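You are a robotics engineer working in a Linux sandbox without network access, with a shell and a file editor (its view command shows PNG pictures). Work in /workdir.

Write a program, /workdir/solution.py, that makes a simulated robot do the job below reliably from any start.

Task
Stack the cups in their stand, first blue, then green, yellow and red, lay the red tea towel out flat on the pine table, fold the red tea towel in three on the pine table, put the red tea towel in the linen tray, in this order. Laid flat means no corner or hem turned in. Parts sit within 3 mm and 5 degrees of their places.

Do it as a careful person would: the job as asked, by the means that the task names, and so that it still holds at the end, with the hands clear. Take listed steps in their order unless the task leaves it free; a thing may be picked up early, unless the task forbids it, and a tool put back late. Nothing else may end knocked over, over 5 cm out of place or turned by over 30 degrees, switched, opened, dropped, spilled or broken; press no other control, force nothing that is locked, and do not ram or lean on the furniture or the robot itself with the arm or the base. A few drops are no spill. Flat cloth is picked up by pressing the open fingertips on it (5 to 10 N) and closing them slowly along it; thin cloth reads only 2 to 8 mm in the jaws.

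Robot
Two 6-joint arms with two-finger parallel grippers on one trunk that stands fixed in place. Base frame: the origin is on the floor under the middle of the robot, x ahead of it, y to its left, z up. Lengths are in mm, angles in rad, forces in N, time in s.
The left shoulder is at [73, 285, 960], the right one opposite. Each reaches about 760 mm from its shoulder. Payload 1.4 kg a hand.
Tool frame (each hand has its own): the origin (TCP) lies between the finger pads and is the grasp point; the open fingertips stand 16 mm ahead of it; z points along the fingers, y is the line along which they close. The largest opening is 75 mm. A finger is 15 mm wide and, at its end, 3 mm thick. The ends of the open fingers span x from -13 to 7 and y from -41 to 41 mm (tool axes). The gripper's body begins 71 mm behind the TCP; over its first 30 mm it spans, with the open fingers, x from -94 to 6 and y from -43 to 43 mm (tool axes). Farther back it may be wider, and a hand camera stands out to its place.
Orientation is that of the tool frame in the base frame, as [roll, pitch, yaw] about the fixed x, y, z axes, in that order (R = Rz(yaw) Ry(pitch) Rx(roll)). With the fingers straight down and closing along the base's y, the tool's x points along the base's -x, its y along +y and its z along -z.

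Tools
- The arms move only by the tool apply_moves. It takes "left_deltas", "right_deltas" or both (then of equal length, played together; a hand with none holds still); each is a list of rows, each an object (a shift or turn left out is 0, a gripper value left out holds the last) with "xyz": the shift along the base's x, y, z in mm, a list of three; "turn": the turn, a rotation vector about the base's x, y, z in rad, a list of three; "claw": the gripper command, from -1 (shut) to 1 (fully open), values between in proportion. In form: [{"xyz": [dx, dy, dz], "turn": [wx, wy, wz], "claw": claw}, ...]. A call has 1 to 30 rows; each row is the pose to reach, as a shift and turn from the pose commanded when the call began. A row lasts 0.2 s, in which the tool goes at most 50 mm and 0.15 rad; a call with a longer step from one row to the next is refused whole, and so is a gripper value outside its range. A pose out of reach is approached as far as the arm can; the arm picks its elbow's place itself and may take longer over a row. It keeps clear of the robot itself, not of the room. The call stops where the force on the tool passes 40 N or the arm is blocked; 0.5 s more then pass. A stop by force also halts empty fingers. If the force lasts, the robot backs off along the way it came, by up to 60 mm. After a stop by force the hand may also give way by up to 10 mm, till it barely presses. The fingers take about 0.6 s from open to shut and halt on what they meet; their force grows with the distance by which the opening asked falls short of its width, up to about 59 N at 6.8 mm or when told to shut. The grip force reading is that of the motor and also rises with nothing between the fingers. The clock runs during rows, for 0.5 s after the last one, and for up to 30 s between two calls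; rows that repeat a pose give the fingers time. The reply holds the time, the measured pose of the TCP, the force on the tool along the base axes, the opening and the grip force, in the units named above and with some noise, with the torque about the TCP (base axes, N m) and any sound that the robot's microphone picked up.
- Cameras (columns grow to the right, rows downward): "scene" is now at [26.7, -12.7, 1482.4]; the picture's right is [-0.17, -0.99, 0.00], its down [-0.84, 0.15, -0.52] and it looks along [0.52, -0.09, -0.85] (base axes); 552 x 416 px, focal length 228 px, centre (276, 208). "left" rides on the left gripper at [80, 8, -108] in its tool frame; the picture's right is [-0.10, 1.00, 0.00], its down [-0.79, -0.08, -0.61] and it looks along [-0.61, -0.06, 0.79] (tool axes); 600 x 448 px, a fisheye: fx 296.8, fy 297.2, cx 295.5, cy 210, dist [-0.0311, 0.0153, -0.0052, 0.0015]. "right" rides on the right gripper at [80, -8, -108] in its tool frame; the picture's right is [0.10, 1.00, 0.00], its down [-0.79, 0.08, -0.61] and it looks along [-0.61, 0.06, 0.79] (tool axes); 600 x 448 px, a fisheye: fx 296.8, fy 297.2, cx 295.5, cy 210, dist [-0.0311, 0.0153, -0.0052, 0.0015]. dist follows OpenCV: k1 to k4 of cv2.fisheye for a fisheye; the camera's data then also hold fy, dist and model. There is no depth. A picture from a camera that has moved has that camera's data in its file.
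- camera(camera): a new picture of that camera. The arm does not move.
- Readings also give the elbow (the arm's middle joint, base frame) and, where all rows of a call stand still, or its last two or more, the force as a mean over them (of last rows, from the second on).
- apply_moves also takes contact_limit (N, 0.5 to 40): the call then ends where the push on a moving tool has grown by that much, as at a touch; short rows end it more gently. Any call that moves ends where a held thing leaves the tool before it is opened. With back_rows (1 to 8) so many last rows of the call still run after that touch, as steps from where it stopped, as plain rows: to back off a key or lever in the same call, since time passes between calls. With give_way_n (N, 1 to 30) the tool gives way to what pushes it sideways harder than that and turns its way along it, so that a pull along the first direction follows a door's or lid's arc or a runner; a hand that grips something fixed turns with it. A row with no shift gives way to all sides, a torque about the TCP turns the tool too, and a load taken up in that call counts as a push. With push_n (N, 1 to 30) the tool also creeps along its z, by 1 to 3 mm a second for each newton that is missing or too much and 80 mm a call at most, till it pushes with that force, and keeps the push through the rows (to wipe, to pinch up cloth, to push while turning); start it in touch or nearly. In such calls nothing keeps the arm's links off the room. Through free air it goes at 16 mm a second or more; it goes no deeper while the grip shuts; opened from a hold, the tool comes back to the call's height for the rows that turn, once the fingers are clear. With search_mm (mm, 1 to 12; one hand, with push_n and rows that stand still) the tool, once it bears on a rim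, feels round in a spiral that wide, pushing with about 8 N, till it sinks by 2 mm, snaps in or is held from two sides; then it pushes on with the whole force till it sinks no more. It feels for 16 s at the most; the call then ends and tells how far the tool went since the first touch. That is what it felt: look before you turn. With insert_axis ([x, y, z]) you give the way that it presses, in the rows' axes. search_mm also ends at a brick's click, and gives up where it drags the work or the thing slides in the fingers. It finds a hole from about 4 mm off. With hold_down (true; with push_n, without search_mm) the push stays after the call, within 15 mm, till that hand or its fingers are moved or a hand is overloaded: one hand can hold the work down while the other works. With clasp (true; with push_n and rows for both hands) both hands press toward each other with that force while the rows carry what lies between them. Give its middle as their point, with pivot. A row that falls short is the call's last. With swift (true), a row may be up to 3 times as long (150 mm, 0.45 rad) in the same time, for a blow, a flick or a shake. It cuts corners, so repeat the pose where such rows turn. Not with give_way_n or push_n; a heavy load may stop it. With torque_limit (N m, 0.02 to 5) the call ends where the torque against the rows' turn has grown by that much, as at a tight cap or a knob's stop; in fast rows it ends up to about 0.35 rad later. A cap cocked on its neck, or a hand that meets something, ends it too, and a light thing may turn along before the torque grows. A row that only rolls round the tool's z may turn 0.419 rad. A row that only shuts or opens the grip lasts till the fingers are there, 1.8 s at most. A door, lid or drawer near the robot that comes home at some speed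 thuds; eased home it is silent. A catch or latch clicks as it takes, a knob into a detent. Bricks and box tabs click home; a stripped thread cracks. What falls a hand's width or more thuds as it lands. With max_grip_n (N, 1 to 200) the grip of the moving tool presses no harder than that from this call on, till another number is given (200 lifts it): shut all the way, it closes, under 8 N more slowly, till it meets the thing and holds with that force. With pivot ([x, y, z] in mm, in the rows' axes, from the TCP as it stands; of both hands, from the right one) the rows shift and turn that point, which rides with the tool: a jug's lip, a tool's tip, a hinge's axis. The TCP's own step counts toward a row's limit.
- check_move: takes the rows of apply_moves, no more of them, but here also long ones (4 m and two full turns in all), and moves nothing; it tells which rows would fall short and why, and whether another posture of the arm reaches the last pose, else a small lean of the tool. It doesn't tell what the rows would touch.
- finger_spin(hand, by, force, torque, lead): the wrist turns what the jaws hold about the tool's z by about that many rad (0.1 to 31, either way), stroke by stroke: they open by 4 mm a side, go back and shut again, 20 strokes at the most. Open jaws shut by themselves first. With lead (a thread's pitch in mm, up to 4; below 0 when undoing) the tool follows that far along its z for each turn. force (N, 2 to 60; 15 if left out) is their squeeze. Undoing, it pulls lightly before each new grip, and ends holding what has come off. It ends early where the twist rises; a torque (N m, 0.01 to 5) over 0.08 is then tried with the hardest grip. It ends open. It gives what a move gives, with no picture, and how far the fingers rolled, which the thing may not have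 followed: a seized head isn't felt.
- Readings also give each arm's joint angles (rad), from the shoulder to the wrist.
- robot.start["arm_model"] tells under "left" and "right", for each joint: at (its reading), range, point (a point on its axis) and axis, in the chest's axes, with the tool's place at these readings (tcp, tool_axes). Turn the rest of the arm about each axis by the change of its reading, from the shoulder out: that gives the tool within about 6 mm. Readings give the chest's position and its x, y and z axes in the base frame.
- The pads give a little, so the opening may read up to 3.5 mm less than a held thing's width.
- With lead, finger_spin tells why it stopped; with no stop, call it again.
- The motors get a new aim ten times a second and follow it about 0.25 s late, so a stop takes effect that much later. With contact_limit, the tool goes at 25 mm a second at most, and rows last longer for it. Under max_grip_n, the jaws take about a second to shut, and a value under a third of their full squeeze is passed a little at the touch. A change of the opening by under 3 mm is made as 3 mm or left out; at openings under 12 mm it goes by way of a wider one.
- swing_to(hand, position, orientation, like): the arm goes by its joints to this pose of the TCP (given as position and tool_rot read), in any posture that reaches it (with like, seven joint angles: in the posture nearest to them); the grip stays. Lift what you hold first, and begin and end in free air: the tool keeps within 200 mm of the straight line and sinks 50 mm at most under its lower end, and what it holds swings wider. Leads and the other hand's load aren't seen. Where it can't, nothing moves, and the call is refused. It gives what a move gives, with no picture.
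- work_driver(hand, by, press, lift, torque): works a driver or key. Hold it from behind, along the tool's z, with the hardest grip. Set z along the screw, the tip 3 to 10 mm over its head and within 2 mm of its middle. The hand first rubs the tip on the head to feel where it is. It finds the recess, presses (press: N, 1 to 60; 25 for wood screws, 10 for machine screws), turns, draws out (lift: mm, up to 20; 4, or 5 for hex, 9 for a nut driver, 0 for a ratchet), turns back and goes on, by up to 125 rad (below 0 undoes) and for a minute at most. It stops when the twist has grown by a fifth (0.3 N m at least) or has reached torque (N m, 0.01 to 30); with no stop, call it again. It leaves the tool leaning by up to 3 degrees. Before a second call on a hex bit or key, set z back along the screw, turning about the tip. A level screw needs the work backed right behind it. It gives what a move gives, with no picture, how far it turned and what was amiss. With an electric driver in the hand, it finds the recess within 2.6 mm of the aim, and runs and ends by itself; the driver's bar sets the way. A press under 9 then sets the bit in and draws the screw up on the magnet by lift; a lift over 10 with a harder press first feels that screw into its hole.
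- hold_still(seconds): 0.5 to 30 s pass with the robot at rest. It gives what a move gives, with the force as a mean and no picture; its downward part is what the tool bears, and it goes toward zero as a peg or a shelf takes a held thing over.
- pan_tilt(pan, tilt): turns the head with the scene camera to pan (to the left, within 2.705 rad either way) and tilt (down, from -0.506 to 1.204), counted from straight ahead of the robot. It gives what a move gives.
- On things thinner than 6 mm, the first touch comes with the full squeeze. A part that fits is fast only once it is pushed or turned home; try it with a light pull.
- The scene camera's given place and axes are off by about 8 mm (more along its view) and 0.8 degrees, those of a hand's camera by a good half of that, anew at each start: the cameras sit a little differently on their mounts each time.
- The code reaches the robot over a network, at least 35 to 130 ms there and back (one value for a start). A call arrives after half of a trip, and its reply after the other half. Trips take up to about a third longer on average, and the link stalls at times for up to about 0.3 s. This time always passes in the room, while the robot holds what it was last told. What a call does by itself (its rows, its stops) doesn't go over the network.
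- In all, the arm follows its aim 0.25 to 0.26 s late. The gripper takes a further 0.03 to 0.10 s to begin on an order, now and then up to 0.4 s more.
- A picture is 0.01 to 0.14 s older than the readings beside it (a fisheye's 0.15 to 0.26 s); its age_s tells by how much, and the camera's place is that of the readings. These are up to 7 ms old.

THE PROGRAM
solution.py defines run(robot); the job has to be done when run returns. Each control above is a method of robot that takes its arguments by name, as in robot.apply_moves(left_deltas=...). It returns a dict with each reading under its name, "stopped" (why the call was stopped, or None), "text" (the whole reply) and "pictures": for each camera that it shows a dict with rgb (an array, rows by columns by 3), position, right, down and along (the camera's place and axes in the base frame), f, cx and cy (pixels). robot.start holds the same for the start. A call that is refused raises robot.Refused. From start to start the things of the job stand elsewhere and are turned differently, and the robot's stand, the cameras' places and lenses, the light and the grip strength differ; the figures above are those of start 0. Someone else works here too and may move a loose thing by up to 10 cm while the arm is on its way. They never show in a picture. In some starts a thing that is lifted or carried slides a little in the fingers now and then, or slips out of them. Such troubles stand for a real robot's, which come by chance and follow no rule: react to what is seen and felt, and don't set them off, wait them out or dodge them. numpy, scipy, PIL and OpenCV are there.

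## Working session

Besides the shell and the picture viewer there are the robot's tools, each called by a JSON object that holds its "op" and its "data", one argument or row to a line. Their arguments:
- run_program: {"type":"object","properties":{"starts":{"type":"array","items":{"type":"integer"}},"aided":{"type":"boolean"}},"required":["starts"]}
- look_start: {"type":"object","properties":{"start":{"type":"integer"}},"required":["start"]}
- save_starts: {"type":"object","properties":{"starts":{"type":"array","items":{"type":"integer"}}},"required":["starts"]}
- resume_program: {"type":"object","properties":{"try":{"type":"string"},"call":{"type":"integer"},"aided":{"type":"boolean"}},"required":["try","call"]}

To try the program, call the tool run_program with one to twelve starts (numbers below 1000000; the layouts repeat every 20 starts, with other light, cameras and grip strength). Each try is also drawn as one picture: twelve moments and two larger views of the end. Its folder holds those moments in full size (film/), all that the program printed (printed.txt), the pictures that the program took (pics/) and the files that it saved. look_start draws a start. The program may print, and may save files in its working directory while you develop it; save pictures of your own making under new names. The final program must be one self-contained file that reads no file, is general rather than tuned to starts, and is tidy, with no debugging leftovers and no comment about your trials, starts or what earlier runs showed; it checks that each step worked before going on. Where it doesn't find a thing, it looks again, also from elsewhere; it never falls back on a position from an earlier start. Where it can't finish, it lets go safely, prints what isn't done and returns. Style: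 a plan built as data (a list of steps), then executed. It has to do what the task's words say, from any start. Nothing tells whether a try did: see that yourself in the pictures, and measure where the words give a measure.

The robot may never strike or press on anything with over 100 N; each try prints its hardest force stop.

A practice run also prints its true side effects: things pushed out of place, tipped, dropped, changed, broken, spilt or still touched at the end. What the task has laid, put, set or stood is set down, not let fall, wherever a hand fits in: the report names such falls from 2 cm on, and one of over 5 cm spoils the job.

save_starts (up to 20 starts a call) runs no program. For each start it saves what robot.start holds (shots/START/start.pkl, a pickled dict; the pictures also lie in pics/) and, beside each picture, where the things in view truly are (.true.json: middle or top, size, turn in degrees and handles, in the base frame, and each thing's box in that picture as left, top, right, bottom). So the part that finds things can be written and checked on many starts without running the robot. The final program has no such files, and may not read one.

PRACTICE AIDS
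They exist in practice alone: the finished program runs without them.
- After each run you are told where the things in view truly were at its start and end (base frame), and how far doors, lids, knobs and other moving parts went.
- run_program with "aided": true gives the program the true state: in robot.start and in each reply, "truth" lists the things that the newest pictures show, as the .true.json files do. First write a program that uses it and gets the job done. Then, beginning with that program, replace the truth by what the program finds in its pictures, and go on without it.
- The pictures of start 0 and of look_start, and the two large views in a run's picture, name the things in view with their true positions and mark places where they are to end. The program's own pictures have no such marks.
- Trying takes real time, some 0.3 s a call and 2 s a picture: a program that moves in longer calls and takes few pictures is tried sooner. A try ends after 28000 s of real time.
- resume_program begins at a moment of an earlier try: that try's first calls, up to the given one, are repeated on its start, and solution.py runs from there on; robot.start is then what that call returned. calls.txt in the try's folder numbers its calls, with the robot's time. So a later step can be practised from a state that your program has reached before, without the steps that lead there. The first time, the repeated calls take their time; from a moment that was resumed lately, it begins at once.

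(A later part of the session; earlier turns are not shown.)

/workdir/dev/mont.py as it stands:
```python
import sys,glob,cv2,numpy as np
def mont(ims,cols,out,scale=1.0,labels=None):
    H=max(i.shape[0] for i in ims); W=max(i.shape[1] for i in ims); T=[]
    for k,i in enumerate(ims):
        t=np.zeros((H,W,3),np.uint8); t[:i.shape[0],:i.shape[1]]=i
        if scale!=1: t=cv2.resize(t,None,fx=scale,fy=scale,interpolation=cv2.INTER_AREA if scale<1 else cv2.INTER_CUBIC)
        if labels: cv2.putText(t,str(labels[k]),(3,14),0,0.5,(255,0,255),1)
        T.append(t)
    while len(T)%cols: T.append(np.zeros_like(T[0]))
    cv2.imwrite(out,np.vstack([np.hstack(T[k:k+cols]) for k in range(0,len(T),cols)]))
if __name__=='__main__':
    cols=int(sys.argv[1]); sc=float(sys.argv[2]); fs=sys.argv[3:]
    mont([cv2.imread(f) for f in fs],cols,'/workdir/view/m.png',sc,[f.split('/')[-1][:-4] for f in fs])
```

```bash
cd /workdir && cat src/k_towel.py
```

```text
# ---------------------------------------------------------------- spreading, folding and putting away the towel

TOWEL_LENGTH, TOWEL_WIDTH = 2 * TOWEL_HALF
PACKET_HALF = TOWEL_HALF / [3, 1]
HANG_Z, NEAREST_X, CROWN_YAW = TOUCH_Z + 490, 240.0, deg(20)
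PINCH_OPENING, PINCH_FORCE, SMOOTH_FORCE = 46.0, 9.0, 4.0
CREASE_INSET, CREASE_BACK, RIB_OPENING, RIB_AHEAD = 30.0, 19.0, 75.0, 14.0


@dataclass
class Corner:
    """A corner of the towel's outline, the way out of it, and where and how to pinch beside it."""
    tip: np.ndarray
    outward: np.ndarray
    inset: np.ndarray
    yaw: float
    feed: np.ndarray = None


class Launderer:
    """Works on the towel in the lane between the tray and the stand, its length pointing ahead."""

    def __init__(self, worker):
        self.worker, self.rig, self.hands = worker, worker.rig, Pincher(worker)
        self.near = self.middle = None
        self.doubted = False

    @property
    def room(self):
        return self.worker.room

    def find_lane(self):
        """The table's near edge, and the middle of a lane that keeps off the tray and the stand."""
        room = self.room
        self.hands.mind_room()
        self.near = room.table.centre[0] - TABLE_HALF[0] + 4
        heights, middles = room.heights({"towel"}, 0.0), np.arange(-200.0, 250.0, 4.0)
        things = (heights > TABLE_Z + 3) & (room.table.outside(room.grid) < -5) & (room.grid[..., 0] > MOUNT_FRONT)
        gaps = np.abs(room.grid[things][:, 1] - middles[:, None]) - TOWEL_HALF[1]
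        tall = gaps[:, heights[things] > TRAY_TOP].min(1, initial=np.inf)
        cost = 4 * np.maximum(26 - gaps.min(1), 0) + 3 * np.maximum(45 - tall, 0) + np.maximum(105 - tall, 0)
        self.middle = middles[(cost + 0.1 * np.abs(middles)).argmin()]

    def place(self, ahead, left, height):
        """A point given from the middle of the lane's near end."""
        return np.array([self.near + ahead, self.middle + left, TOUCH_Z + height])

    def in_lane(self, span, *path):
        """Stages for both hands in the lane, from pairs of x and height."""
        return [abreast(self.place(x - self.near, 0, height), span) for x, height in path]

    def outline(self, view, area):
        outline = Outline(view, area, [cup.world(CUP_HULL) for colour, cup in self.room.all_cups().items() if colour == "red"])
        return None if outline.border is None else outline

    def survey(self, whole=True):
        """The towel as the scene camera sees it; with whole, the things round it are found anew too."""
        table, view = self.room.table, self.rig.look("scene")
        if whole:
            self.worker.follow_stock(view)
            self.find_lane()
        outline = self.outline(view, Slab(table.centre, table.yaw, table.half + 30, CLOTH_Z))
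        if outline is None:
            raise Failure("the towel is not to be seen")
        self.room.heap[:] = 0
        self.room.heap[self.room.cells(outline.points)] = 70 if outline.size < 0.35 else 35
        trace("SURVEY", outline.size, 2 * outline.rectangle().half, outline.shortfall(TOWEL_HALF), outline.shortfall(PACKET_HALF), "lane", self.middle, truth_text())
        return outline

    def sharpen(self, hand, corner, doubt):
        """Measures a corner anew with a hand's camera; False if it is not within the doubt of its place."""
        outline = self.outline(self.rig.look(hand), Slab(corner.tip[:2], 0.0, np.full(2, doubt + 50), CLOTH_Z))
        tip = outline and outline.extreme(corner.outward, corner.tip, doubt + 25)
        trace("sharpen", hand, corner.tip, None if tip is None else tip - corner.tip)
        if tip is None or length(tip - corner.tip) > doubt:
            return False
        corner.tip = tip
        return True

    def spots_for(self, corners, deeper=0.0):
        """Where to pinch beside the corners: a little farther in, if a hand has no room there."""
        def spot(corner, depth):
            return self.hands.on_floor(Spot(corner.tip + corner.inset - depth * corner.outward, corner.yaw))

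        spots = {hand: spot(corner, deeper) for hand, corner in corners.items()}
        for hand, corner in corners.items():
            for depth in deeper + np.array([0, 8, 16, 28, 42]):
                spots[hand] = spot(corner, depth)
                if self.hands.can_pinch(hand, spots):
                    break
            else:
                raise Slip("the %s hand has no room to pinch" % hand)
        return spots

    def take(self, corners, opening=PINCH_OPENING, force=PINCH_FORCE):
        """Pinches the towel beside the corners, one for each hand; a miss is tried again farther in.
        Where a hand's camera does not bear a corner out, the scene camera is asked once more."""
        missing = corners
        for tries in range(4):
            self.hands.hover(self.spots_for(missing))
            agreed = [self.sharpen(hand, corner, 25.0) for hand, corner in missing.items()]
            if not tries:
                self.doubted = not (all(agreed) or self.doubted)
                if self.doubted:
                    raise Slip("the towel is not where it was")
            feeds = {hand: corner.feed for hand, corner in missing.items() if corner.feed is not None}
            self.hands.pinch(self.spots_for(missing, 4.0 * tries), opening + 6 * tries, force + tries, feeds)
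            missing = {hand: corner for hand, corner in corners.items() if hand not in self.hands.holders}
            if not missing:
                return
            self.hands.let_go(missing)
        raise Slip("the fingers do not catch the towel")

    def end_corners(self, outline, facing, inset=10.0):
        """The corners of the side that faces a heading, for both hands; None if it is no short hem."""
        first = outline.extreme(heading(facing - deg(45)))
        tips = sorted((first, outline.extreme(heading(facing + deg(45)), first, TOWEL_WIDTH + 40)), key=lambda tip: -tip[1])
        across = unit(tips[0] - tips[1])
        yaw = wrap(bearing(across) - np.pi / 2)
        body = -heading(yaw) * np.sign(np.cos(yaw - facing))
        trace("end", np.degrees(facing), *tips, length(tips[0] - tips[1]), np.degrees([outline.angle(tip) for tip in tips]))
        if length(tips[0] - tips[1]) < 190 or max(map(outline.angle, tips)) > deg(140):
            return None
        return {hand: Corner(tip, unit(SIDE[hand] * across - body), inset * body - 24 * SIDE[hand] * across, yaw,
                             -SIDE[hand] * across) for hand, tip in zip(HANDS, tips)}

    def put_down(self):
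        """Lays whatever the hands still hold in the lane, and takes them away."""
        hands = self.hands
        holders = hands.holding(hands.holders)
        idle = [hand for hand in hands.spots if hand not in holders]
        if idle:
            hands.let_go(idle)
            hands.park(idle)
        if holders:
            if max(hands.spots[hand].point[2] for hand in holders) > TOUCH_Z + 60:
                for point in (330, 0, 300), (130, 0, 35):
                    stage = abreast(self.place(*point), 200.0 * (len(holders) - 1))
                    hands.glide({hand: stage[hand] for hand in holders}, free=False)
            hands.let_go(holders)
        hands.park()

    def take_anywhere(self, hand, outline):
        hands = self.hands
        spots = (hands.on_floor(Spot(point, -SIDE[hand] * deg(30))) for point in outline.inmost())
        spot = next((spot for spot in spots if hands.can_pinch(hand, {hand: spot})), None)
        for opening in (50.0, 65.0, 75.0) if spot else ():
            hands.hover({hand: spot})
            hands.pinch({hand: spot}, opening, 3.0 if outline.size < 0.3 else PINCH_FORCE)
            if hands.holders:
                return
            hands.let_go([hand])
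        raise Slip("the fingers do not catch the towel")

    def shift_aside(self):
        """Lifts the heap and piles it up again on the free spot that is farthest to the left."""
        hands, room = self.hands, self.room
        outline = self.survey()
        spots = room.table.grid(10.0, 110.0).reshape(-1, 3)
        spots = spots[(room.heights({"towel"}, 100.0)[room.cells(spots)] <= TABLE_Z) & (spots[:, 0] < 540)]
        if not len(spots):
            raise Failure("there is no room to put the towel aside")
        spot = Spot(spots[(spots[:, 1] - 0.1 * np.abs(spots[:, 0] - self.near - 200)).argmax()])
        try:
            self.take_anywhere("left", outline)
            hands.carry({"left": hands.spots["left"].at(330)}, {"left": spot.at(360)}, {"left": spot.at(45)})
            hands.let_go(["left"])
        finally:
            self.put_down()
        self.worker.search()

    def trail(self, holder, hang, last):
        """Drags the hanging towel over the table so that its lowest corner is left lying free."""
        side = SIDE[holder]
        start, end = self.place(75, -20 - side * 85, hang), self.place(380, 25 + side * 95, last)
        self.hands.carry({holder: Spot(self.place(170, 0, hang + 40))}, {holder: Spot(start + 30 * UP)}, step=26.0)
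        self.hands.carry({holder: Spot(start)}, {holder: Spot(end)})
        return unit(level(start - end))

    def take_tail(self, hand, way):
        outline = self.survey(whole=False)
        tip = outline.extreme(way)
        outward = unit(tip - outline.around(tip, 70.0).mean(0))
        self.doubted = True
        self.take({hand: Corner(tip, outward, -20 * outward, bearing(-outward))})

    def lay_crown(self, outline):
        """Finds two opposite corners, each as the lowest when the towel hangs, and lays the towel
        down from them. It then lies doubled along its diagonal with a short hem free on the right."""
        hands = self.hands
        self.take_anywhere("left", outline)
        way = self.trail("left", 370, 70)
        hands.let_go(["left"])
        hands.park(["left"])
        holder = "right"
        self.take_tail(holder, way)
        for _ in range(3):
            self.take_tail(OTHER[holder], self.trail(holder, 480, 190))
            hands.carry(abreast(self.place(220, 60, 400), 380, 0.0, deg(20)))
            span = hands.stretch(505)
            trace("DIAGONAL", span, truth_text())
            self.rig.look("scene")
            if span > 400:
                break
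            side = SIDE[holder]
            hands.carry({holder: Spot(self.place(160, side * 150, 340)), OTHER[holder]: Spot(self.place(160, -side * 50, 500))})
            hands.let_go([holder])
            hands.park([holder])
            holder = OTHER[holder]
        else:
            raise Slip("no two opposite corners were found")
        end = self.place(min(205, 425 - self.near), -125, 14) + span / 2 * heading(CROWN_YAW + np.pi / 2)
        stages = [abreast(end + ahead * heading(CROWN_YAW) + height * UP, span, CROWN_YAW, deg(20))
                  for ahead, height in ((285, 300), (260, 235), (0, 0))]
        stages[-1]["left"].point[2] = TRAY_TOP + 25
        hands.carry(*stages)
        hands.let_go(HANDS)

    def hang(self, x):
        """Lifts the towel clear of the table by the held hem, and draws that taut; returns its span."""
        span = self.hands.span()
        middle = (self.hands.spots["left"].point + self.hands.spots["right"].point) / 2
        self.hands.carry(*self.in_lane(span - 12, ((middle[0] + self.near + 250) / 2, 250), (x, HANG_Z - TOUCH_Z)), step=26.0)
        return self.hands.stretch(320) + 2

    def lay_toward(self, corners):
        """Hangs the towel by the corners and drags it toward the robot, so that its far end lies smooth."""
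        self.take(corners)
        span, last = self.hang(590.0), max(NEAREST_X, self.near + 20)
        self.hands.carry(*self.in_lane(span, (650, 470), (last, 190), (last + 50, 14)))
        self.hands.let_go(HANDS)

    def lay_away(self, corners):
        """Hangs the towel by its far corners and lays it out, drawing it up over the table's edge."""
        wanted, reach = self.near + TOWEL_LENGTH + 12, self.farthest(TOWEL_WIDTH - 2 * PINCH_OPENING)
        inset = np.clip(wanted - reach, 10, 45)
        for corner in corners.values():
            corner.inset = corner.inset - (inset - 10) * heading(corner.yaw)
        self.take(corners)
        span, far = self.hang(self.near + 90), min(wanted - inset, reach)
        trace("away", wanted, reach, inset, span)
        self.hands.carry(*self.in_lane(span, (self.near - 25, 470), (self.near - 15, 400), (self.near + 200, 200),
                                       (far - 70, 35), (far, 6)), step=18.0)
        self.hands.smooth_out({hand: heading(SIDE[hand] * np.pi / 2) for hand in HANDS}, 62.0, SMOOTH_FORCE)

    def farthest(self, span):
        """How far ahead both hands can bring their fingertips down with their elbows still bent."""
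        for x in np.arange(770.0, 600.0, -5.0):
            spots = self.in_lane(span, (x, 0))[0]
            postures = [self.hands.posture(hand, spots) for hand in HANDS]
            if all(q is not None and q[2] > 0.72 for q in postures):
                return x
        return 600.0

    def lies_flat(self, outline):
        return outline.size > 0.92 and outline.shortfall(TOWEL_HALF) < 20

    def lies_folded(self, outline):
        return 0.29 < outline.size < 0.4 and outline.shortfall(PACKET_HALF) < 22

    def lies_in_tray(self, outline):
        sides = np.sort(2 * outline.rectangle().half)
        trace("TRAY", self.room.tray.outside(outline.border).max(), sides, self.room.tray.local(outline.points.mean(0)))
        return self.room.tray.outside(outline.border).max() < 12 and 0.28 < outline.size < 0.42 and sides[1] > 260

    def spread(self):
        """Lays the towel by one end and then by the other, for the free end straightens as it hangs."""
        facing, lays = None, 0
        for _ in range(20):
            outline = self.survey()
            if self.lies_flat(outline):
                return
            corners = facing is not None and lays < 6 and outline.size > 0.3 and self.end_corners(outline, facing)
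            try:
                if corners:
                    lays += 1
                    trace("DO", "away" if facing == 0 else "toward")
                    self.lay_away(corners) if facing == 0 else self.lay_toward(corners)
                    facing = np.pi if facing == 0 else 0
                else:
                    facing, lays = CROWN_YAW - deg(56), 0
                    self.lay_crown(outline)
                self.hands.park()
            except Slip as slip:
                trace("SLIP", slip)
                self.put_down()
        raise Failure("the towel does not lie flat")

    def fold(self):
        """Pinches a crease across the towel a third of the way along, draws the towel back within
        easy reach, and lays the crease on the far hem, which leaves three layers."""
        hands, outline = self.hands, self.survey()
        if not self.lies_flat(outline):
            raise Slip("the towel does not lie flat")
        towel = outline.rectangle()
        ahead, left = heading(towel.yaw), heading(towel.yaw + np.pi / 2)

        def corner(hand, x, end, along):
            side = SIDE[hand]
            return Corner(towel.world([x, side * towel.half[1]]), unit(end * ahead + side * left),
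                          along * ahead - CREASE_INSET * side * left, towel.yaw + np.pi / 2)

        self.take({hand: corner(hand, -towel.half[0], -1, towel.half[0] * 2 / 3) for hand in HANDS})
        span = hands.span()
        far = max(self.near + 190, 470.0) - towel.centre[0]

        def stage(back, height):
            return abreast(towel.world([far - back, 0], TOUCH_Z + height), span, towel.yaw, turn=np.pi / 2)

        hands.carry({hand: spot.by(-30 * ahead).at(150) for hand, spot in hands.spots.items()}, stage(190, 160), step=16.0)
        self.rig.look("scene")
        ends = {hand: corner(hand, far, 1, 0.0) for hand in HANDS}
        for hand in HANDS:
            self.sharpen(hand, ends[hand], 45.0)
        trace("far", truth_text())
        hem = ends["left"].tip - ends["right"].tip
        middle, yaw = (ends["left"].tip + ends["right"].tip) / 2, bearing(hem) - np.pi / 2
        hands.carry(*[abreast(at_height(middle - back * heading(yaw), TOUCH_Z + height), span, yaw, turn=np.pi / 2)
                      for back, height in ((150, 100), (80, 50), (CREASE_BACK + 10, 18), (CREASE_BACK, 8))], step=14.0)
        trace("laid", *[err(self.rig, hand) for hand in HANDS])
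        self.rig.look("left")
        hands.let_go(HANDS, 26.0)
        hands.park()
        if not self.lies_folded(self.survey()):
            raise Slip("the towel is not folded in three")

    def carry_packet(self, packet):
        """Pinches a rib across the folded towel's left end, and lays the towel lengthwise into the tray."""
        hands = self.hands
        ahead, left, inset = heading(packet.yaw), heading(packet.yaw + np.pi / 2), RIB_OPENING / 2 + 6
        rib = Corner(packet.world(packet.half), unit(ahead + left), (RIB_AHEAD - packet.half[0]) * ahead - inset * left, packet.yaw)
        self.take({"left": rib}, RIB_OPENING, PINCH_FORCE + 5)
        hang = 2 * packet.half[1] - inset - RIB_OPENING / 2
        hands.carry({"left": Spot(packet.world([0, 30], TOUCH_Z + 160), packet.yaw)},
                    {"left": Spot(packet.world([0, -20], TOUCH_Z + hang + 60), packet.yaw)}, step=18.0)
        self.worker.follow_stock(self.rig.look("scene"))
        tray = self.room.tray
        last = packet.half[1] - hang + 16

        def over(x, height):
            point = tray.world([x, 6.0], TOUCH_Z + height)
            return {"left": Spot(point, tray.yaw + np.pi / 2, np.clip((point[0] + 0.7 * height - 480) / 260, 0, 1.3))}

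        hands.carry(over(0, hang + 60), over(last + hang + 34, hang + 55))
        self.rig.look("scene")
        hands.carry(over(last + hang + 14, hang + 10), over(last + 56, 72), over(last + 88, 14), over(last + 2, 10), step=16.0)
        hands.smooth_out({"left": -1.3 * heading(tray.yaw)}, RIB_OPENING, 3.0)
        hands.park()

    def put_away(self):
        for _ in range(4):
            outline = self.survey()
            if self.lies_in_tray(outline):
                return
            if not self.lies_folded(outline):
                break
            try:
                self.carry_packet(outline.rectangle())
            except Slip as slip:
                trace("SLIP", slip)
                self.put_down()
        raise Slip("the towel does not lie folded in the tray")
```

```bash
cd /workdir && cat src/d_things.py
```

```text
# ---------------------------------------------------------------- cups, stand, board and tray

CUP_CHROMA = {"blue": (-0.29, -0.5), "green": (-0.63, 0.63), "yellow": (0.3, 1.6), "red": (1.1, 0.25)}
NEUTRAL_CHROMA = np.array([0.12, 0.25])
CUP_RADIUS, CUP_HEIGHT, CUP_PITCH, HANDLE_TUBE = 27.0, 46.0, 39.0, 2.7
HANDLE_LINE = np.array([[r, 0, z] for r, z in ((29, 38.5), (33, 38.5), (37, 38.2), (41, 36.5), (43.5, 33), (44.3, 29),
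                                               (44.3, 25), (43.5, 21.5), (41, 18.3), (37, 16.8), (33, 16.5), (29, 16.5))])
STAND_RADIUS, STAND_FLOOR, STAND_HEIGHT, WIRE_RADIUS = 40.0, 6.0, 151.0, 2.0
WIRE_PROFILE = ((6.0, 32.0), (135.0, 32.0), (151.0, 36.5))
BOARD_HALF, BOARD_TOP = np.array([95.0, 90.0]), TABLE_Z + 8
TRAY_HALF, TRAY_FLOOR, TRAY_TOP = np.array([175.0, 100.0]), TABLE_Z + 6, TABLE_Z + 35


def first(findings):
    return next(filter(None, findings), None)


def rings(profile, count=48):
    """Points on a surface of revolution given as (radius, height) pairs."""
    angles = np.linspace(0, 2 * np.pi, count, endpoint=False)
    return np.vstack([np.c_[r * np.cos(angles), r * np.sin(angles), np.full(count, z)] for r, z in profile])


CUP_BODY = rings(((21.5, 0), (22.8, 1.3), (26, 7), (26.6, 8.5), (26.6, 45), (25.7, 46)))
CUP_MOUTH = rings(((24.3, 45.2),))
HANDLE_TURNS = deg(np.arange(0, 360, 2))
STAND_DISC = rings(((39.5, 0), (40, 1), (40, 4), (38, 6)))
TRAY_HULL = np.vstack([rings(((12, 2), (12, 34)), 16) + corner for corner in box((163, -163), (88, -88), [0])])


def wire_points(heights):
    """Points of the stand's four wires at the given heights, in the stand's axes."""
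    radii = np.interp(heights, *np.transpose(WIRE_PROFILE))
    return np.array([heading(np.pi / 4 + k * np.pi / 2) * radii[:, None] + UP * heights[:, None] for k in range(4)])


@dataclass
class Body:
    """A cup or the stand: the middle of its foot and its axes. A cup's x points to its handle,
    the stand's x to a gap between two wires. match is the share of its outline that was seen."""
    position: np.ndarray
    axes: np.ndarray = field(default_factory=lambda: np.eye(3))
    match: float = 0.0

    def world(self, points):
        return self.position + np.asarray(points, float) @ self.axes.T

    def local(self, points):
        return (points - self.position) @ self.axes

    @property
    def yaw(self):
        return bearing(self.axes[:, 0])

    @property
    def tilt(self):
        return float(np.arccos(np.clip(self.axes[2, 2], -1, 1)))


@dataclass
class Cup(Body):
    """votes holds, for each of HANDLE_TURNS about the cup's axis, the evidence that the handle is there."""
    votes: np.ndarray = field(default_factory=lambda: np.zeros(len(HANDLE_TURNS)))

    def voted(self, scores):
        """The cup turned to its handle, with new evidence added to the faded old."""
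        votes = self.votes / max(self.votes.max() / 0.6, 1) + ndimage.gaussian_filter1d(scores, 1.5, mode="wrap")
        best = votes.argmax()
        return replace(self, axes=self.axes @ rot_z(HANDLE_TURNS[best]), votes=np.roll(votes, -best))

    @property
    def sure(self):
        return self.votes[0] - self.votes[np.abs(wrap(HANDLE_TURNS)) > deg(30)].max() > 0.15


@derived
def colour_score(view, colour):
    """Per pixel, from 0 to 1: how much it looks like the glaze of that cup."""
    target = np.array(CUP_CHROMA[colour]) - NEUTRAL_CHROMA
    along, across = np.moveaxis((view.chroma - NEUTRAL_CHROMA) @ np.array([target, [target[1], -target[0]]]).T, 2, 0)
    return ramp((along - np.abs(across)) / (target @ target), 0.1, 0.7)


def redness(view):
    return view.chroma[..., 0] - view.chroma[..., 1]


@derived
def greyness(view):
    """Per pixel, 1 on grey things and 0 on the pine top or anything more colourful."""
    grid = Slab(np.array([500.0, 0.0]), 0.0, np.array([200.0, 450.0]), TABLE_Z).grid(12.0)
    strength = length(view.chroma - [0.03, 0.06]).astype(np.float32)
    seen = view.look(strength, grid[view.sees(grid)])
    wood = np.clip(np.median(seen), 0.2, 0.45) if len(seen) > 50 else 0.37
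    return 1 - ramp(strength / wood, 0.3, 0.95)


def plan_of(views, image_of, grid, heights):
    """Plan view of the table: at each cell the least score over the heights, averaged over the views."""
    total, weight = 0, 1e-3
    for view in views:
        layers = [np.dstack([grid[..., :2], np.full(grid.shape[:2], z)]) for z in heights]
        seen = np.all([view.sees(layer) for layer in layers], 0) * unit(view.position - grid)[..., 2] ** 2
        total = total + seen * np.min([view.look(image_of(view), layer) for layer in layers], 0)
        weight = weight + seen
    return total / weight, weight > 0.05


def find_spots(plan, grid, inner, gap, outer):
    """Up to three cells where a disc of high scores stands out from the ring round it, the clearest first."""
    step = length(grid[1, 0] - grid[0, 0])
    span = np.arange(-int(outer / step), int(outer / step) + 1) * step
    radius = np.hypot(*np.meshgrid(span, span))
    disc, ring = radius <= inner, (radius >= gap) & (radius <= outer)
    contrast = cv2.filter2D(plan.astype(np.float32), -1, (disc / disc.sum() - ring / ring.sum()).astype(np.float32))
    peaks = (contrast > 0.15) & (contrast == ndimage.maximum_filter(contrast, len(span) // 2))
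    return grid[peaks][np.argsort(-contrast[peaks])][:3]


def outline(view, points, count):
    """Evenly spaced world points on the outline of a convex body, their pixels and outward normals."""
    pixels = view.project(points)
    order = cv2.convexHull(pixels.astype(np.float32), returnPoints=False).ravel()
    order = np.r_[order, order[0]]
    sides = np.diff(pixels[order], axis=0)
    way = np.r_[0, np.cumsum(length(sides))]
    spots = (np.arange(count) + 0.5) * way[-1] / count
    found = np.array([np.interp(spots, way, points[order, k]) for k in range(3)]).T
    tangents = unit(sides[np.searchsorted(way, spots) - 1])
    return found, view.project(found), np.c_[tangents[:, 1], -tangents[:, 0]]


def probe(pixels, normals, reach):
    offsets = np.arange(-reach, reach + 0.1, 0.25)
    return offsets, pixels[:, None] + offsets[:, None] * normals[:, None]


def outline_marks(view, image, clear, points, reach, least=0.25, count=72):
    """Where the image drops across a convex body's outline: world points, pixels found, normals."""
    found, pixels, normals = outline(view, points, count)
    offsets, probes = probe(pixels, normals, reach)
    width = (1.2 + reach / 8) * normals[:, None]
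    drop = sample(image, probes - width) - sample(image, probes + width)
    drop *= (sample(clear, probes - width) > 0.99) * (sample(clear, probes + width) > 0.99)
    offset, strength = strongest_step(drop, offsets)
    keep = (strength > least) & (sample(clear, pixels) > 0.99)
    return found[keep], (pixels + offset[:, None] * normals)[keep], normals[keep], (sample(clear, pixels) > 0.99).sum()


def fit_body(prior, spread, views, marks_of, reaches=(7.0, 4.0, 2.0, 1.5), pivot=None):
    """Moves a body till its model agrees with the marks found in the views.

    spread holds the prior's uncertainty along and about the body's own axes; reaches are in mm."""
    pivot = np.zeros(3) if pivot is None else pivot

    def moved(scaled):
        change = scaled * spread
        turn = rot(change[3:])
        return Body(prior.world(change[:3] + pivot - turn @ pivot), prior.axes @ turn)

    def misses(scaled, marks):
        body = moved(scaled)
        return np.concatenate([((v.project(body.world(points)) - pixels) * normals).sum(1)
                               for v, (points, pixels, normals) in zip(views, marks)])

    def residuals(scaled, marks, scale):
        miss = misses(scaled, marks)
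        return np.r_[scaled, 0.7 * np.sign(miss) * np.sqrt(np.log1p((miss / scale) ** 2))]

    scaled = np.zeros(6)
    for reach in reaches:
        body, marks, possible = moved(scaled), [], 0
        for view in views:
            size = view.focal[0] / length(body.position - view.position)
            points, pixels, normals, count = marks_of(view, body, max(2.0, reach * size))
            marks.append((body.local(points), pixels, normals))
            possible += count
        scaled = least_squares(residuals, scaled, args=(marks, max(0.7, reach / 3)), max_nfev=8).x
    body = moved(scaled)
    body.match = float((np.abs(misses(scaled, marks)) < max(1.5, 1.2 * size)).sum() / max(possible, 30))
    return body


@derived
def likeness(view, colour):
    """Per pixel, rising towards the colour of that cup; its steps show on any background."""
    return -length(view.chroma - CUP_CHROMA[colour])


def cup_marks(colour):
    """Marks on a cup's outline and on the edge of its shaded inside."""
    def marks(view, cup, reach):
        outer = outline_marks(view, likeness(view, colour), view.clear, cup.world(CUP_BODY), reach, 0.1, 48)
        if unit(view.position - cup.world(CUP_HEIGHT * UP)) @ cup.axes[:, 2] < 0.15:
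            return outer
        inner = outline_marks(view, -view.light, view.clear, cup.world(CUP_MOUTH), min(reach, 5.0), 0.1)
        return [np.vstack(pair) for pair in zip(outer[:3], inner[:3])] + [outer[3] + inner[3]]
    return marks


def shift_to_mouth(cup, colour, view, doubt):
    """The cup moved level to where its mouth fits the picture best."""
    span = np.arange(-doubt, doubt + 0.1, 1.0)
    shifts = np.dstack(np.meshgrid(span, span, 0.0)).reshape(-1, 1, 3)

    def on_ring(image, radius):
        return view.look(image, cup.world(rings(((radius, CUP_HEIGHT),), 32)) + shifts)

    glaze, like = colour_score(view, colour), likeness(view, colour)
    step = np.clip(on_ring(view.light, 25.5) - on_ring(view.light, 21.5), -0.1, 0.3)
    step += 0.5 * np.clip(on_ring(like, 25.0) - on_ring(like, 30.0), -0.1, 0.3) + 0.2 * on_ring(glaze, 21.5)
    best = (step * on_ring(view.clear, 25.0)).mean(1).argmax()
    return Body(cup.position + shifts[best, 0], cup.axes)


def handle_scores(cup, view):
    """For each turn of the cup, how well its handle would lie on a thin strip in the picture:
    one of the wall's colour beside the cup, or one of any shade in front of it."""
    size = view.focal[0] / length(cup.position - view.position)
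    line = np.array([HANDLE_LINE[1:-1] @ rot_z(turn).T for turn in HANDLE_TURNS])
    points = cup.world(line).reshape(-1, 3)
    tangents = unit(np.gradient(line, axis=1) @ cup.axes.T).reshape(-1, 3)
    pixels, normals = view.normals(points, np.stack([tangents, tangents], 1))
    image = blur(view.features(), 0.3 + 0.5 * size)
    body = view.cover(cup.world(CUP_BODY))
    wall = body & ~view.cover(cup.world(CUP_MOUTH), 2)
    glaze = np.median(image[wall if wall.sum() > 20 else body], 0)
    middle, left, right = (sample(image, pixels + side * (1.3 * HANDLE_TUBE * size + 1.5) * normals) for side in (0, 1, -1))
    ridge, way = middle - (left + right) / 2, glaze - (left + right) / 2
    beside = ((ridge * unit(way)).sum(1) - 0.3 * np.abs(((left - right) * unit(way)).sum(1))) / np.maximum(length(way), 0.25)
    before = 10 * length(ridge) - 3 * length(left - right)
    is_beside = sample(view.clear * ~view.cover(cup.world(CUP_BODY), int(1 + size)), pixels)
    is_before = sample(view.clear * ndimage.binary_erosion(wall, np.ones((3, 3))), pixels)
    is_before *= cup.local(points)[:, :2] @ cup.local(view.position)[:2] > 0
    scores = is_beside * (np.clip(beside, 0, 0.7) - 0.17) + 0.5 * is_before * (np.clip(before, 0, 0.7) - 0.25)
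    return scores.reshape(line.shape[:2]).mean(1) * min(size, 2.0)


def fit_cup(cup, colour, view, doubt, tilt=0.06):
    """A cup's pose in one view, searched round the given one; its turn is kept."""
    cup = shift_to_mouth(cup, colour, view, doubt)
    spread = np.r_[4.0, 4.0, 3.0, tilt, tilt, 1e-4]
    return fit_body(cup, spread, [view], cup_marks(colour), (3.0, 2.0, 1.5), CUP_HEIGHT * UP)


def cup_at(spot, colour, views):
    """The cup that the hands' views show near a spot, the nearest views counting most; or None."""
    rough = Body(at_height(spot, TABLE_Z + 3))
    views = [view for view in views if view.fisheye and view.sees(rough.world(CUP_BODY)).mean() > 0.8]
    fits = [fit_cup(rough, colour, view, 14.0) for view in views]
    weights = np.array([(300 / length(view.position - rough.position)) ** 4 for view in views])
    matches = np.array([fit.match for fit in fits])
    match = weights @ matches / (weights.sum() + 0.05)
    trace("cup_at", colour, spot, match, np.sort(matches).round(2).tolist())
    if match < 0.6:
        return None
    weights *= matches > 0.5
    mouth = np.average([fit.world(CUP_HEIGHT * UP) for fit in fits], 0, weights)
    axis = unit(np.average([fit.axes[:, 2] for fit in fits], 0, weights))
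    cup = Cup(mouth - CUP_HEIGHT * axis, rot(np.cross(UP, axis)), match)
    return cup.voted(sum(handle_scores(fit, view) for view, fit in zip(views, fits) if fit.match > 0.5))


def cup_spots(colour, views, table, height=0.0):
    """Where a cup may be whose foot is so high above the table."""
    grid = table.grid(4.0, -30.0)
    plan, _ = plan_of(views, lambda view: colour_score(view, colour), grid, TABLE_Z + height + np.array([36, 48]))
    return find_spots(plan, grid, 24, 38, 52)


def find_cup(colour, views, table):
    """A cup anywhere on the table, if need be only as a spot of its colour; or None."""
    spots = cup_spots(colour, views, table)
    return first(cup_at(spot, colour, views) for spot in spots) or first(Cup(spot + 3 * UP) for spot in spots)


def shows_cup(views, colour, place, least=0.6):
    """Whether the mouth of a cup at that place has its colour, in those views that take it in."""
    mouth = place + rings(((14, CUP_HEIGHT), (21, CUP_HEIGHT)), 12)
    fills = [view.look(colour_score(view, colour), mouth[view.sees(mouth)]).mean()
             for view in views if view.sees(mouth).mean() > 0.3]
    trace("fill", colour, [round(float(f), 2) for f in fills])
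    return bool(np.median(fills) > least) if fills else None


def seat_height(storey):
    return STAND_FLOOR + CUP_PITCH * storey


def shows_walls(views, colours, place):
    """Whether there is a tinge of these colours, one above the other, on a pile at that place."""
    def tinge(view, storey, colour):
        toward = CUP_RADIUS * unit(level(view.position - place))
        wall = [place + toward @ rot_z(turn) + (seat_height(storey) + z) * UP
                for turn, z in product((-0.5, 0, 0.5), (6, 16, 26, 36, 46))]
        return np.percentile(view.look(colour_score(view, colour), np.array(wall)), 80)

    trace("tinge", place, [round(float(max(tinge(view, *cup) for view in views)), 2) for cup in enumerate(colours)])
    return all(max(tinge(view, *cup) for view in views) > 0.1 for cup in enumerate(colours))


@derived
def thin_things(view):
    """Per pixel, from 0 to 1: how much it stands out from the broad background, as a wire does."""
    off = blur(np.log(view.rgb + np.float32(8)) - np.log(cv2.medianBlur(view.rgb, 25) + np.float32(8)), 0.7)
    contrast = np.abs(off.mean(2)) + 1.5 * np.abs(off[..., 0] - off[..., 2])
    return ramp(cv2.morphologyEx(contrast, cv2.MORPH_CLOSE, np.ones((1, 3))), 0.05, 0.3)


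def wire_scores(view, stands, clear):
    """For each candidate pose of the stand, how well its wires lie on thin things in the picture."""
    wires = wire_points(np.arange(18.0, STAND_HEIGHT, 5.0)).reshape(-1, 3)
    points = np.array([stand.world(wires) for stand in stands])
    aside = unit(np.cross(stands[0].position - view.position, UP))
    pixel = length(stands[0].position - view.position) / view.focal[0]
    thin = thin_things(view)
    on = np.mean([view.look(thin, points + share * WIRE_RADIUS * aside) for share in (-0.6, 0, 0.6)], 0)
    off = np.minimum(*[view.look(thin, points + side * (WIRE_RADIUS + 2 * pixel) * aside) for side in (1, -1)])
    return ((on - off) * view.look(clear, points)).mean(1)


def clear_of(view, hidden):
    """1 where a picture shows neither the hand nor any of the convex point sets."""
    clear = view.clear.copy()
    for points in hidden:
        clear[view.cover(points, 3)] = 0
    return clear


def fit_wires(stand, views, hidden, shifts, turns):
    """The stand moved by the best of the shifts (in its own axes) and turns."""
    changes = list(product(shifts, turns))
    stands = [Body(stand.world(shift), stand.axes @ rot_z(turn)) for shift, turn in changes]
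    scores = sum(wire_scores(view, stands, clear_of(view, hidden)) for view in views) / len(views)
    weights = np.exp((scores - scores.max()) / 0.006)
    best = stands[scores.argmax()]
    weights *= [abs(wrap(other.yaw - best.yaw)) < 0.15 for other in stands]
    turn = np.average([wrap(other.yaw - best.yaw) for other in stands], 0, weights)
    return Body(np.average([other.position for other in stands], 0, weights), best.axes @ rot_z(turn), scores.max())


def fit_disc(stand, view, hidden):
    """The stand's place by the rim of its grey disc."""
    clear = clear_of(view, hidden)

    def marks(view, body, reach):
        return outline_marks(view, greyness(view), clear, body.world(STAND_DISC), reach)

    return fit_body(stand, np.r_[6.0, 6.0, 2.0, 1e-4, 1e-4, 1e-4], [view], marks, (15.0, 6.0, 3.0, 2.0))


def stand_spots(views, table, colours):
    """Where the stand may be: under the pile of these cups or, without any, at a grey disc."""
    if colours:
        spots = cup_spots(colours[-1], views, table, seat_height(len(colours) - 1))
        return [spot for spot in spots if shows_walls(views, colours[:-1], spot)]
    grid = table.grid(3.0, 8.0)
    plan, seen = plan_of(views, greyness, grid, [TABLE_Z + STAND_FLOOR])
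    return find_spots(plan * seen, grid, 38, 45, 60)


def stand_at(spot, views, hidden, storeys):
    """The stand that the hands' views show near a spot, with so many cups in it; or None."""
    rough = Body(at_height(spot, TABLE_Z))
    views = [view for view in views if view.fisheye and view.sees(rough.world(STAND_DISC)).mean() > 0.7]
    views = sorted(views, key=lambda view: length(view.position - rough.position))[:5]
    pile = [rough.world(CUP_BODY + seat_height(storey) * UP) for storey in range(storeys)]
    fits = [fit_disc(rough, view, hidden + pile) for view in views]
    trace("stand_at", spot, *fits)
    if not fits or np.median([fit.match for fit in fits]) < 0.4:
        return None
    turns = deg(np.arange(0, 90, 1.5))
    scores = sum(wire_scores(view, [Body(fit.position, rot_z(turn)) for turn in turns], clear_of(view, hidden))
                 for view, fit in zip(views, fits))
    turn = turns[ndimage.gaussian_filter1d(scores, 1.5, mode="wrap").argmax()]
    return Body(np.median([fit.position for fit in fits], 0), rot_z(turn), np.median([fit.match for fit in fits]))


def find_stand(views, table, hidden, colours):
    """The stand anywhere on the table, or None."""
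    return first(stand_at(spot, views, hidden, len(colours)) for spot in stand_spots(views, table, colours))


def find_slab(view, image, table, half, top):
    """The board or the tray: the rectangle of its size that the image fills best."""
    grid = table.grid(4.0, -40.0)
    plan = view.look(image, np.dstack([grid[..., :2], np.full(grid.shape[:2], top)])) * (table.outside(grid) < -6)
    span = np.arange(-55, 56) * 4.0
    cells = np.dstack(np.meshgrid(span, span, 0.0, indexing="ij"))
    best = (-np.inf, None)
    for yaw in deg(np.arange(-90, 90, 2)):
        outside = Slab(np.zeros(2), yaw, half, top).outside(cells)
        inner, ring = (outside < 0) & (outside > -25), (outside > 0) & (outside < 20)
        contrast = cv2.filter2D(plan.astype(np.float32), -1, (inner / inner.sum() - ring / ring.sum()).astype(np.float32))
        index = np.unravel_index(contrast.argmax(), contrast.shape)
        if contrast[index] > best[0]:
            best = (contrast[index], Slab(grid[index][:2], table.yaw + yaw, half, top))
    return best[1] if best[0] > 0.25 else None


def find_board(view, table):
    return find_slab(view, greyness(view), table, BOARD_HALF, BOARD_TOP)


def find_tray(view, table, least=0.4):
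    """The tray is darker than the pine round it, and brown; None if its outline is not clear."""
    grid = table.grid(8.0, 10.0)
    dark = ramp(np.percentile(view.look(view.light, grid), 60) - view.light, 0.2, 0.55)
    brown = 1 - ramp(length(view.chroma - [0.48, 0.49]), 0.25, 0.4)
    tray = find_slab(view, dark * brown, table, TRAY_HALF, (TRAY_FLOOR + TRAY_TOP) / 2)
    if tray is None:
        return None
    clear = view.clear * (redness(view) < 0.3)

    def marks(view, body, reach):
        return outline_marks(view, -view.light, clear, body.world(TRAY_HULL), reach, 0.15, 120)

    body = Body(at_height(tray.centre, TABLE_Z), rot_z(tray.yaw))
    body = fit_body(body, np.r_[10.0, 10.0, 1e-4, 1e-4, 1e-4, 0.05], [view], marks, (22.0, 14.0, 8.0))
    clearly = body.match * view.sees(body.world(TRAY_HULL)).mean() > least
    return Slab(body.position[:2], body.yaw, TRAY_HALF, TRAY_TOP) if clearly else None
```

```bash
cd /workdir && cat dev/sidetest.py && cat dev/load.py && cat dev/sumt.py && cat dev/surv.py && ls runs | tail -15 && df -h /workdir | tail -1
```

```text
import sys,re; sys.path.insert(0,'/workdir/dev')
from load import *
import load
def wall_marks(view,cup0):
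    image=view.features(); like=-length(image-np.median(image[view.cover(cup0.world(CUP_BODY))&(view.clear>0)],0)).astype(np.float32)
    return lambda view,cup,reach: outline_marks(view,like,view.clear,cup.world(CUP_BODY),reach,0.1,48)
ims=[];lab=[]
for run in sys.argv[1:]:
    L=open('/workdir/runs/%s/trace.txt'%run).read().splitlines(); items=[]
    for i,l in enumerate(L):
        m=re.match(r'(\d+) \d+s see (\w+) \[([^\]]*)\] y(\S+) t\S+ m\S+ \[([^\]]*)\] y\S+ t\S+ m(\S+)',l)
        if m: items.append((int(m[1]),m[2],np.array(m[3].split(),float),float(m[4]),np.array(m[5].split(),float),float(m[6]),' lower ' in L[i-1]))
    log,V,cal,table=cal_views(run,{it[0] for it in items})
    for n,colour,p,yaw,q,match,post in items:
        v=V[n]; prior=Body(p,rot_z(deg(yaw))); el=unit(v.position-prior.world(CUP_HEIGHT*UP))[2]
        if el>0.3: continue
        f=fit_body(prior,np.r_[4,4,3,.04,.04,1e-4],[v],wall_marks(v,prior),(5.0,3.0,2.0,1.5),CUP_HEIGHT*UP)
        print(run[-3:],n,colour,'post' if post else 'pre ','el %.2f old %.2f'%(el,match),prior.local(q).round(1),'new %.2f'%f.match,prior.local(f.position).round(1),'t%.1f'%np.degrees(f.tilt))
        if f.match<0.62 and len(ims)<24:
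            im,o=crop(v,v.project(prior.world(23*UP)),70,2); dots(im,outline(v,f.world(CUP_BODY),40)[1],(255,255,255),2,o); ims.append(im); lab.append('%s %d %.2f'%(run[-3:],n,f.match))
if ims: mont(ims,6,'/workdir/view/m.png',1,lab)
import glob,sys
sys.path.insert(0,'/workdir/dev')
for _f in sorted(glob.glob('/workdir/src/*.py')): exec(compile(open(_f).read(),_f,'exec'))
import pickle,json,time
from mont import mont
np.set_printoptions(precision=2,suppress=True,linewidth=200)
def read_pose(r,h): return np.array(r[h+'_position'],float),Rotation.from_euler('xyz',r[h+'_tool_rot']).as_matrix()
def dots(im,px,col=(255,255,0),s=1,o=(0,0),r=1):
    for u in (np.asarray(px).reshape(-1,2)-o+.5)*s-.5:
        if np.all(np.abs(u)<5000): cv2.circle(im,tuple(np.round(u*8).astype(int)),int(r*8),col,-1,cv2.LINE_AA,3)
def crop(v,c,w,s):
    x,y=np.clip(np.round(c),0,[599,447]).astype(int); im=cv2.copyMakeBorder(v.rgb[...,::-1],w,w+60,w,w+60,0)[y:y+2*w,x:x+2*w]
    return cv2.resize(im,None,fx=s,fy=s,interpolation=cv2.INTER_CUBIC),(x-w,y-w)
TR=[]; LOUD=[False]
def trace(*a):
    TR.append(a)
    if LOUD[0]: print(*[('%s y%.0f t%.1f m%.2f'%(x.position.round(1),np.degrees(x.yaw),np.degrees(x.tilt),x.match) if isinstance(x,Body) else x) for x in a if not isinstance(x,View)])
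def read_log(run):
    import os
    if os.path.exists('/workdir/runs/%s/log.pkl'%run): return pickle.load(open('/workdir/runs/%s/log.pkl'%run,'rb'))
    f=open('/workdir/runs/%s/log.pk2'%run,'rb'); log=[]
    while True:
        try: e=pickle.load(f)
        except Exception: return log
        if e[0]>len(log): log=log+[None]*(e[0]-len(log))
        log.append(e[1:])
def load_views(run,upto=None):
    """all pictures of a logged run as uncalibrated Views (with .truth, .idx)"""
    log=read_log(run); V=[]; arms=None
    for i,e in enumerate(log):
        if e is None: continue
        n,kw,r=e
        if arms is None: cal=Calibration(); arms={h:Arm(h,r,cal) for h in HANDS}
        if 'left_position' in r:
            for h in HANDS:
                a=arms[h]
                for row in kw.get(h+'_deltas',[]): a.drag(inverse(h,a.aim[0]+row['xyz'],rot(row['turn'])@a.aim[1])[0],JOINT_FRICTION[0])
                if kw.get(h+'_deltas'): a.aim=(a.aim[0]+row['xyz'],rot(row['turn'])@a.aim[1])
                a.read(r)
                if n=='swing_to' and kw['hand']==h: a.aim=a.reading
            last=r
        for name,p in r.get('pictures',{}).items():
            if upto is not None and i not in upto: continue
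            v=View(name,p,arms.get(name))
            v.truth=r.get('truth'); v.idx=i; v.last=last; V.append(v)
    return log,V
def truth_of(V,name):
    for v in V:
        t=[t for t in v.truth or [] if name in t['name']]
        if t: return t
def cal_views(run,upto=None):
    log,V=load_views(run,upto); cal=Calibration(); c,t=pickle.load(open('/workdir/runs/%s/cal2.pkl'%run,'rb')); cal.__dict__.update(c)
    for v in V: cal.finish(v)
    return log,{v.idx:v for v in V},cal,Slab(**t)
import sys,glob,re
for d in sorted(glob.glob('/workdir/runs/%s_*'%sys.argv[1])):
    out=[]
    try: L=open(d+'/trace.txt').read().splitlines()
    except: continue
    for l in L:
        p=l.split()
        if len(p)<3: continue
        if p[2]=='SURVEY':
            m=re.search(r'TRUE (\S+)',l); out.append('[%s:%s]'%(p[0],m.group(1)[-3:] if m else p[3]))
        elif p[2]=='PINCH': out.append(p[3][0].upper()+('%.0f'%float(p[-1]) if float(p[-1])>0.8 else 'x'))
        elif p[2]=='DIAGONAL': out.append('D%.0f'%float(p[3]))
        elif p[2] in('SLIP','FAIL'): out.append('<%s %s>'%(p[0],' '.join(p[3:])[:40]))
        elif p[2]=='[stopped]' and 'force' in l: out.append('!F%s'%p[0])
        elif p[2]=='DO': out.append('{%s}'%p[3])
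    print(d.split('start')[-1],' '.join(out))
# surv.py RUN_startN first last [cols] : plan views of the scene pictures in that call range, with truth corners
import sys; sys.path.insert(0,'/workdir/dev')
from load import *
run=sys.argv[1]; a,b=int(sys.argv[2]),int(sys.argv[3]); cols=int(sys.argv[4]) if len(sys.argv)>4 else 5; sc=float(sys.argv[5]) if len(sys.argv)>5 else 1
log,V,cal,table=cal_views(run,set(range(a,b+1)))
ims=[];lab=[]
for i,v in V.items():
    if v.fisheye: continue
    ys=np.arange(480,-330,-2.); xs=np.arange(table.centre[0]+280,table.centre[0]-300,-2.)
    g=np.dstack([*np.meshgrid(xs,ys,indexing='ij'),np.full((len(xs),len(ys)),742.)]); px=v.project(g).astype(np.float32)
    im=cv2.remap(v.rgb[...,::-1],px[...,0],px[...,1],cv2.INTER_CUBIC).copy()
    t=[t for t in v.truth or [] if 'towel' in t['name']]; s=''
    if t:
        for k,c in enumerate(t[0]['own_corners']):
            p=(int((ys[0]-c[1])/2),int((xs[0]-c[0])/2)); cv2.circle(im,p,3,(255,255,0),1); cv2.putText(im,str(k),(p[0]+3,p[1]-3),0,0.4,(255,255,0),1)
        s=' %.2f'%t[0]['lies_open']
    ims.append(im); lab.append('%d%s'%(i,s))
mont(ims,cols,'/workdir/view/m.png',sc,lab)
026_start29
027_start29
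028_start29
029_start29
030_start29
031_start100
031_start102
031_start103
031_start104
031_start105
031_start106
031_start111
031_start113
031_start116
031_start119
/dev/vda        252G  6.9G   75G   9% /
```

```bash
cd /workdir && python3 dev/sumt.py 031; grep -h -E "DONE|TROUBLE" runs/031_*/trace.txt | awk '{print $2,$3,$4,$5,$6}' | tr '\n' ';' | cut -c1-2500
```

```text
100 [154:.22] L4 [166:.25] R3 [176:.25] L3 D492 [196:.49] {toward} L3 R2 [216:.66] {away} L2 R2 [234:.00] [235:.00] L2 R2 [255:.37] [256:.37] L4 [274:.35]
102 <71 the blue cup does not go into the stand> <114 the blue cup does not go into the stand> <156 the blue cup does not go into the stand> <198 the blue cup does not go into the stand> <241 the blue cup does not go into the stand> <284 the blue cup does not go into the stand> [310:.19] L3 <362 the blue cup does not go into the stand> <409 the blue cup does not go into the stand> <453 the blue cup does not go into the stand> <496 the blue cup does not go into the stand> <540 the blue cup does not go into the stand> [565:.13] L7 [577:.14] <577 the right hand has no room to pinch> [578:.14] L3 [590:.27] R3 [600:.27] L2 D467 [619:.44] {toward} <622 the towel is not where it was> [627:.44] {toward} L2 R3 <639 time limit>
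103 <136 the right hand was stopped on its way> <180 the green cup is not where it was> <222 the green cup is not where it was> <264 the green cup is not where it was> <306 the green cup is not where it was> <348 the green cup is not where it was> <390 the green cup is not where it was> <432 the green cup is not where it was> <474 the green cup is not where it was> <516 the green cup is not where it was> <558 the green cup is not where it was> <600 the green cup is not where it was> <642 the green cup is not where it was> [663:.21] L4 [675:.23] R2 [686:.22] L3 D365 [702:.18] R4 D343 [718:.18] L3 D364 <731 no two opposite corners were found> [737:.19] L4 [749:.29] R3 [759:.19] L5 D343 <773 time limit>
104 <96 the blue cup does not go into the stand> <148 the green cup is not where it was> [257:.20] L8 [269:.28] R3 [279:.25] L2 D491 [299:.43] {toward} L2 R2 [317:.54] {away} L2 R3 [336:.93] {toward} L3 R2 [354:.54] {away} L3 R2 [372:.94] {toward} L2 R2 [390:.56] {away} L3 R2 [408:.95] L2 [420:.25] R3 [430:.24] L3 D376 [447:.29] R3 D410 [464:.46] {toward} Lx R2 L3 <495 the towel slipped> [501:.36] {toward} L4 R3 [519:.43] Lx Lx Lx <545 the fingers do not catch the towel> [549:.43] Lx Lx Lx <577 the fingers do not catch the towel> [581:.43] Lx Lx <599 time limit>
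105 <103 the blue cup does not go into the stand> [245:.24] L3 [257:.22] R5 [267:.21] L3 D418 [284:.34] L4 [296:.24] R3 [306:.22] L4 D415 [323:.35] {toward} L2 R3 [342:.70] {away} L2 R3 [361:.00] [362:.00] L2 R2 [382:.37] [383:.37] L4 [401:.33]
106 <148 the red cup is not where it was> [193:.23] L4 [205:.22] R3 [215:.30] L2 D491 [235:.32] L4 [247:.25] R3 [258:.18] L3 D436 [276:.46] {toward} L2 R2 [293:.61] {away} L3 R2 [312:.00] [313:.00] L3 R2 [333:.37] [334:.37] L4 [351:.33]
111 [166:.21] L4 [178:.23] R2 [189:.24] L2 D401 [206:.44] L8 <219 the towel slipped> [223:.38] {toward} <226 the towel is not where it was> [230:.38] {toward} L7 R4 !F247 !F250 !F253 <255 the towel slipped> [261:.24] L8 [273:.27] R3 [283:.17] Lx Lx Lx Lx <338 the fingers do not catch the towel> [348:.26] L4 [360:.19] R3 [370:.25] L2 D352 [386:.25] R2 D465 [405:.49] {toward} Lx R2 Lx L2 [444:.50] {away} L7 R2 [464:.76] {toward} L2 R2 [485:.52] {away} L8 R2 <503 the right hand cannot reach [645. -52. 7>
113 <92 the blue cup does not go into the stand> <121 the blue cup is not where it was> <148 the blue cup is not where it was> <175 the blue cup is not where it was> <202 the blue cup is not where it was> <229 the blue cup is not where it was> <343 the red cup does not go into the stand> [387:.20] L4 [399:.23] R2 [409:.23] L3 D468 [428:.30] L3 [440:.27] R2 [450:.25] L3 D486 [470:.44] {toward} L2 R2 [489:.62] {away} L3 R2 [508:.98] {toward} L3 R3 [525:.52] {away} L2 R2 [543:.96] {toward} L2 R2 [560:.54] {away} L2 R3 [579:.98] L2 [591:.22] R2 [601:.24] L3 D438 [619:.40] {toward} <624 time limit>
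116 <69 the green cup is not where it was> [176:.21] L4 [188:.24] R2 [198:.30] L2 D484 [218:.50] {toward} L2 R2 [236:.64] {away} L2 R2 [254:.00] [255:.00] L2 R2 [275:.42] [276:.42] L5 [293:.39]
119 <159 the yellow cup is not where it was> <225 the red cup is not seen on its seat> [284:.23] L4 [296:.24] Rx Rx Rx Rx <336 the fingers do not catch the towel> [340:.24] L4 [352:.16] Rx Rx Rx Rx <392 the fingers do not catch the towel> [396:.17] L5 [408:.16] <408 the right hand has no room to pinch> [409:.16] L5 [421:.16] <421 the right hand has no room to pinch> [422:.16] L8 [434:.17] <434 the right hand has no room to pinch> [435:.17] L8 [447:.18] <447 the right hand has no room to pinch> [448:.18] L8 [460:.17] <460 the right hand has no room to pinch> [461:.17] L9 [473:.19] <473 the right hand has no room to pinch> [474:.19] L6 [486:.20] <486 the right hand has no room to pinch> [487:.20] L11 [499:.29] R3 [509:.25] L2 D433 [527:.48] {toward} L2 R4 [547:.43] {away} L2 R3 [566:.82] {toward} L2 R9 [584:.40] {away} L3 R3 <594 time limit>
26s DONE find the things;134s DONE stack the blue;189s DONE stack the green;222s DONE stack the yellow;258s DONE stack the red;450s DONE lay the towel;488s DONE fold the towel;530s DONE put the towel;28s DONE find the things;965s TROUBLE stack the blue;965s DONE clear the hands;27s DONE find the things;135s DONE stack the blue;877s TROUBLE stack the green;877s DONE clear the hands;25s DONE find the things;244s DONE stack the blue;345s DONE stack the green;378s DONE stack the yellow;431s DONE stack the red;26s DONE find the things;245s DONE stack the blue;304s DONE stack the green;377s DONE stack the yellow;410s DONE stack the red;695s DONE lay the towel;732s DONE fold the towel;774s DONE put the towel;26s DONE find the things;137s DONE stack the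 blue;171s DONE stack the green;231s DONE stack the yellow;322s DONE stack the red;609s DONE lay the towel;651s DONE fold the towel;691s DONE put the towel;28s DONE find the things;112s DONE stack the blue;176s DONE stack the green;239s DONE stack the yellow;306s DONE stack the red;1057s TROUBLE lay the towel;1059s TROUBLE clear the hands;26s DONE find the things;398s DONE stack the blue;458s DONE stack the green;492s DONE stack the yellow;586s DONE stack the red;26s DONE find the things;86s DONE stack the blue;188s DONE stack the green;250s DONE stack the yellow;310s DONE stack the red;500s DONE lay the towel;542s DONE fold the towel;583s DONE put the towel;27s DONE find the things;139s DONE stack the blue;250s DONE stack the green;319s DONE stack the yellow;421s TROUBLE stack the red;421s DONE clear the hands;
```

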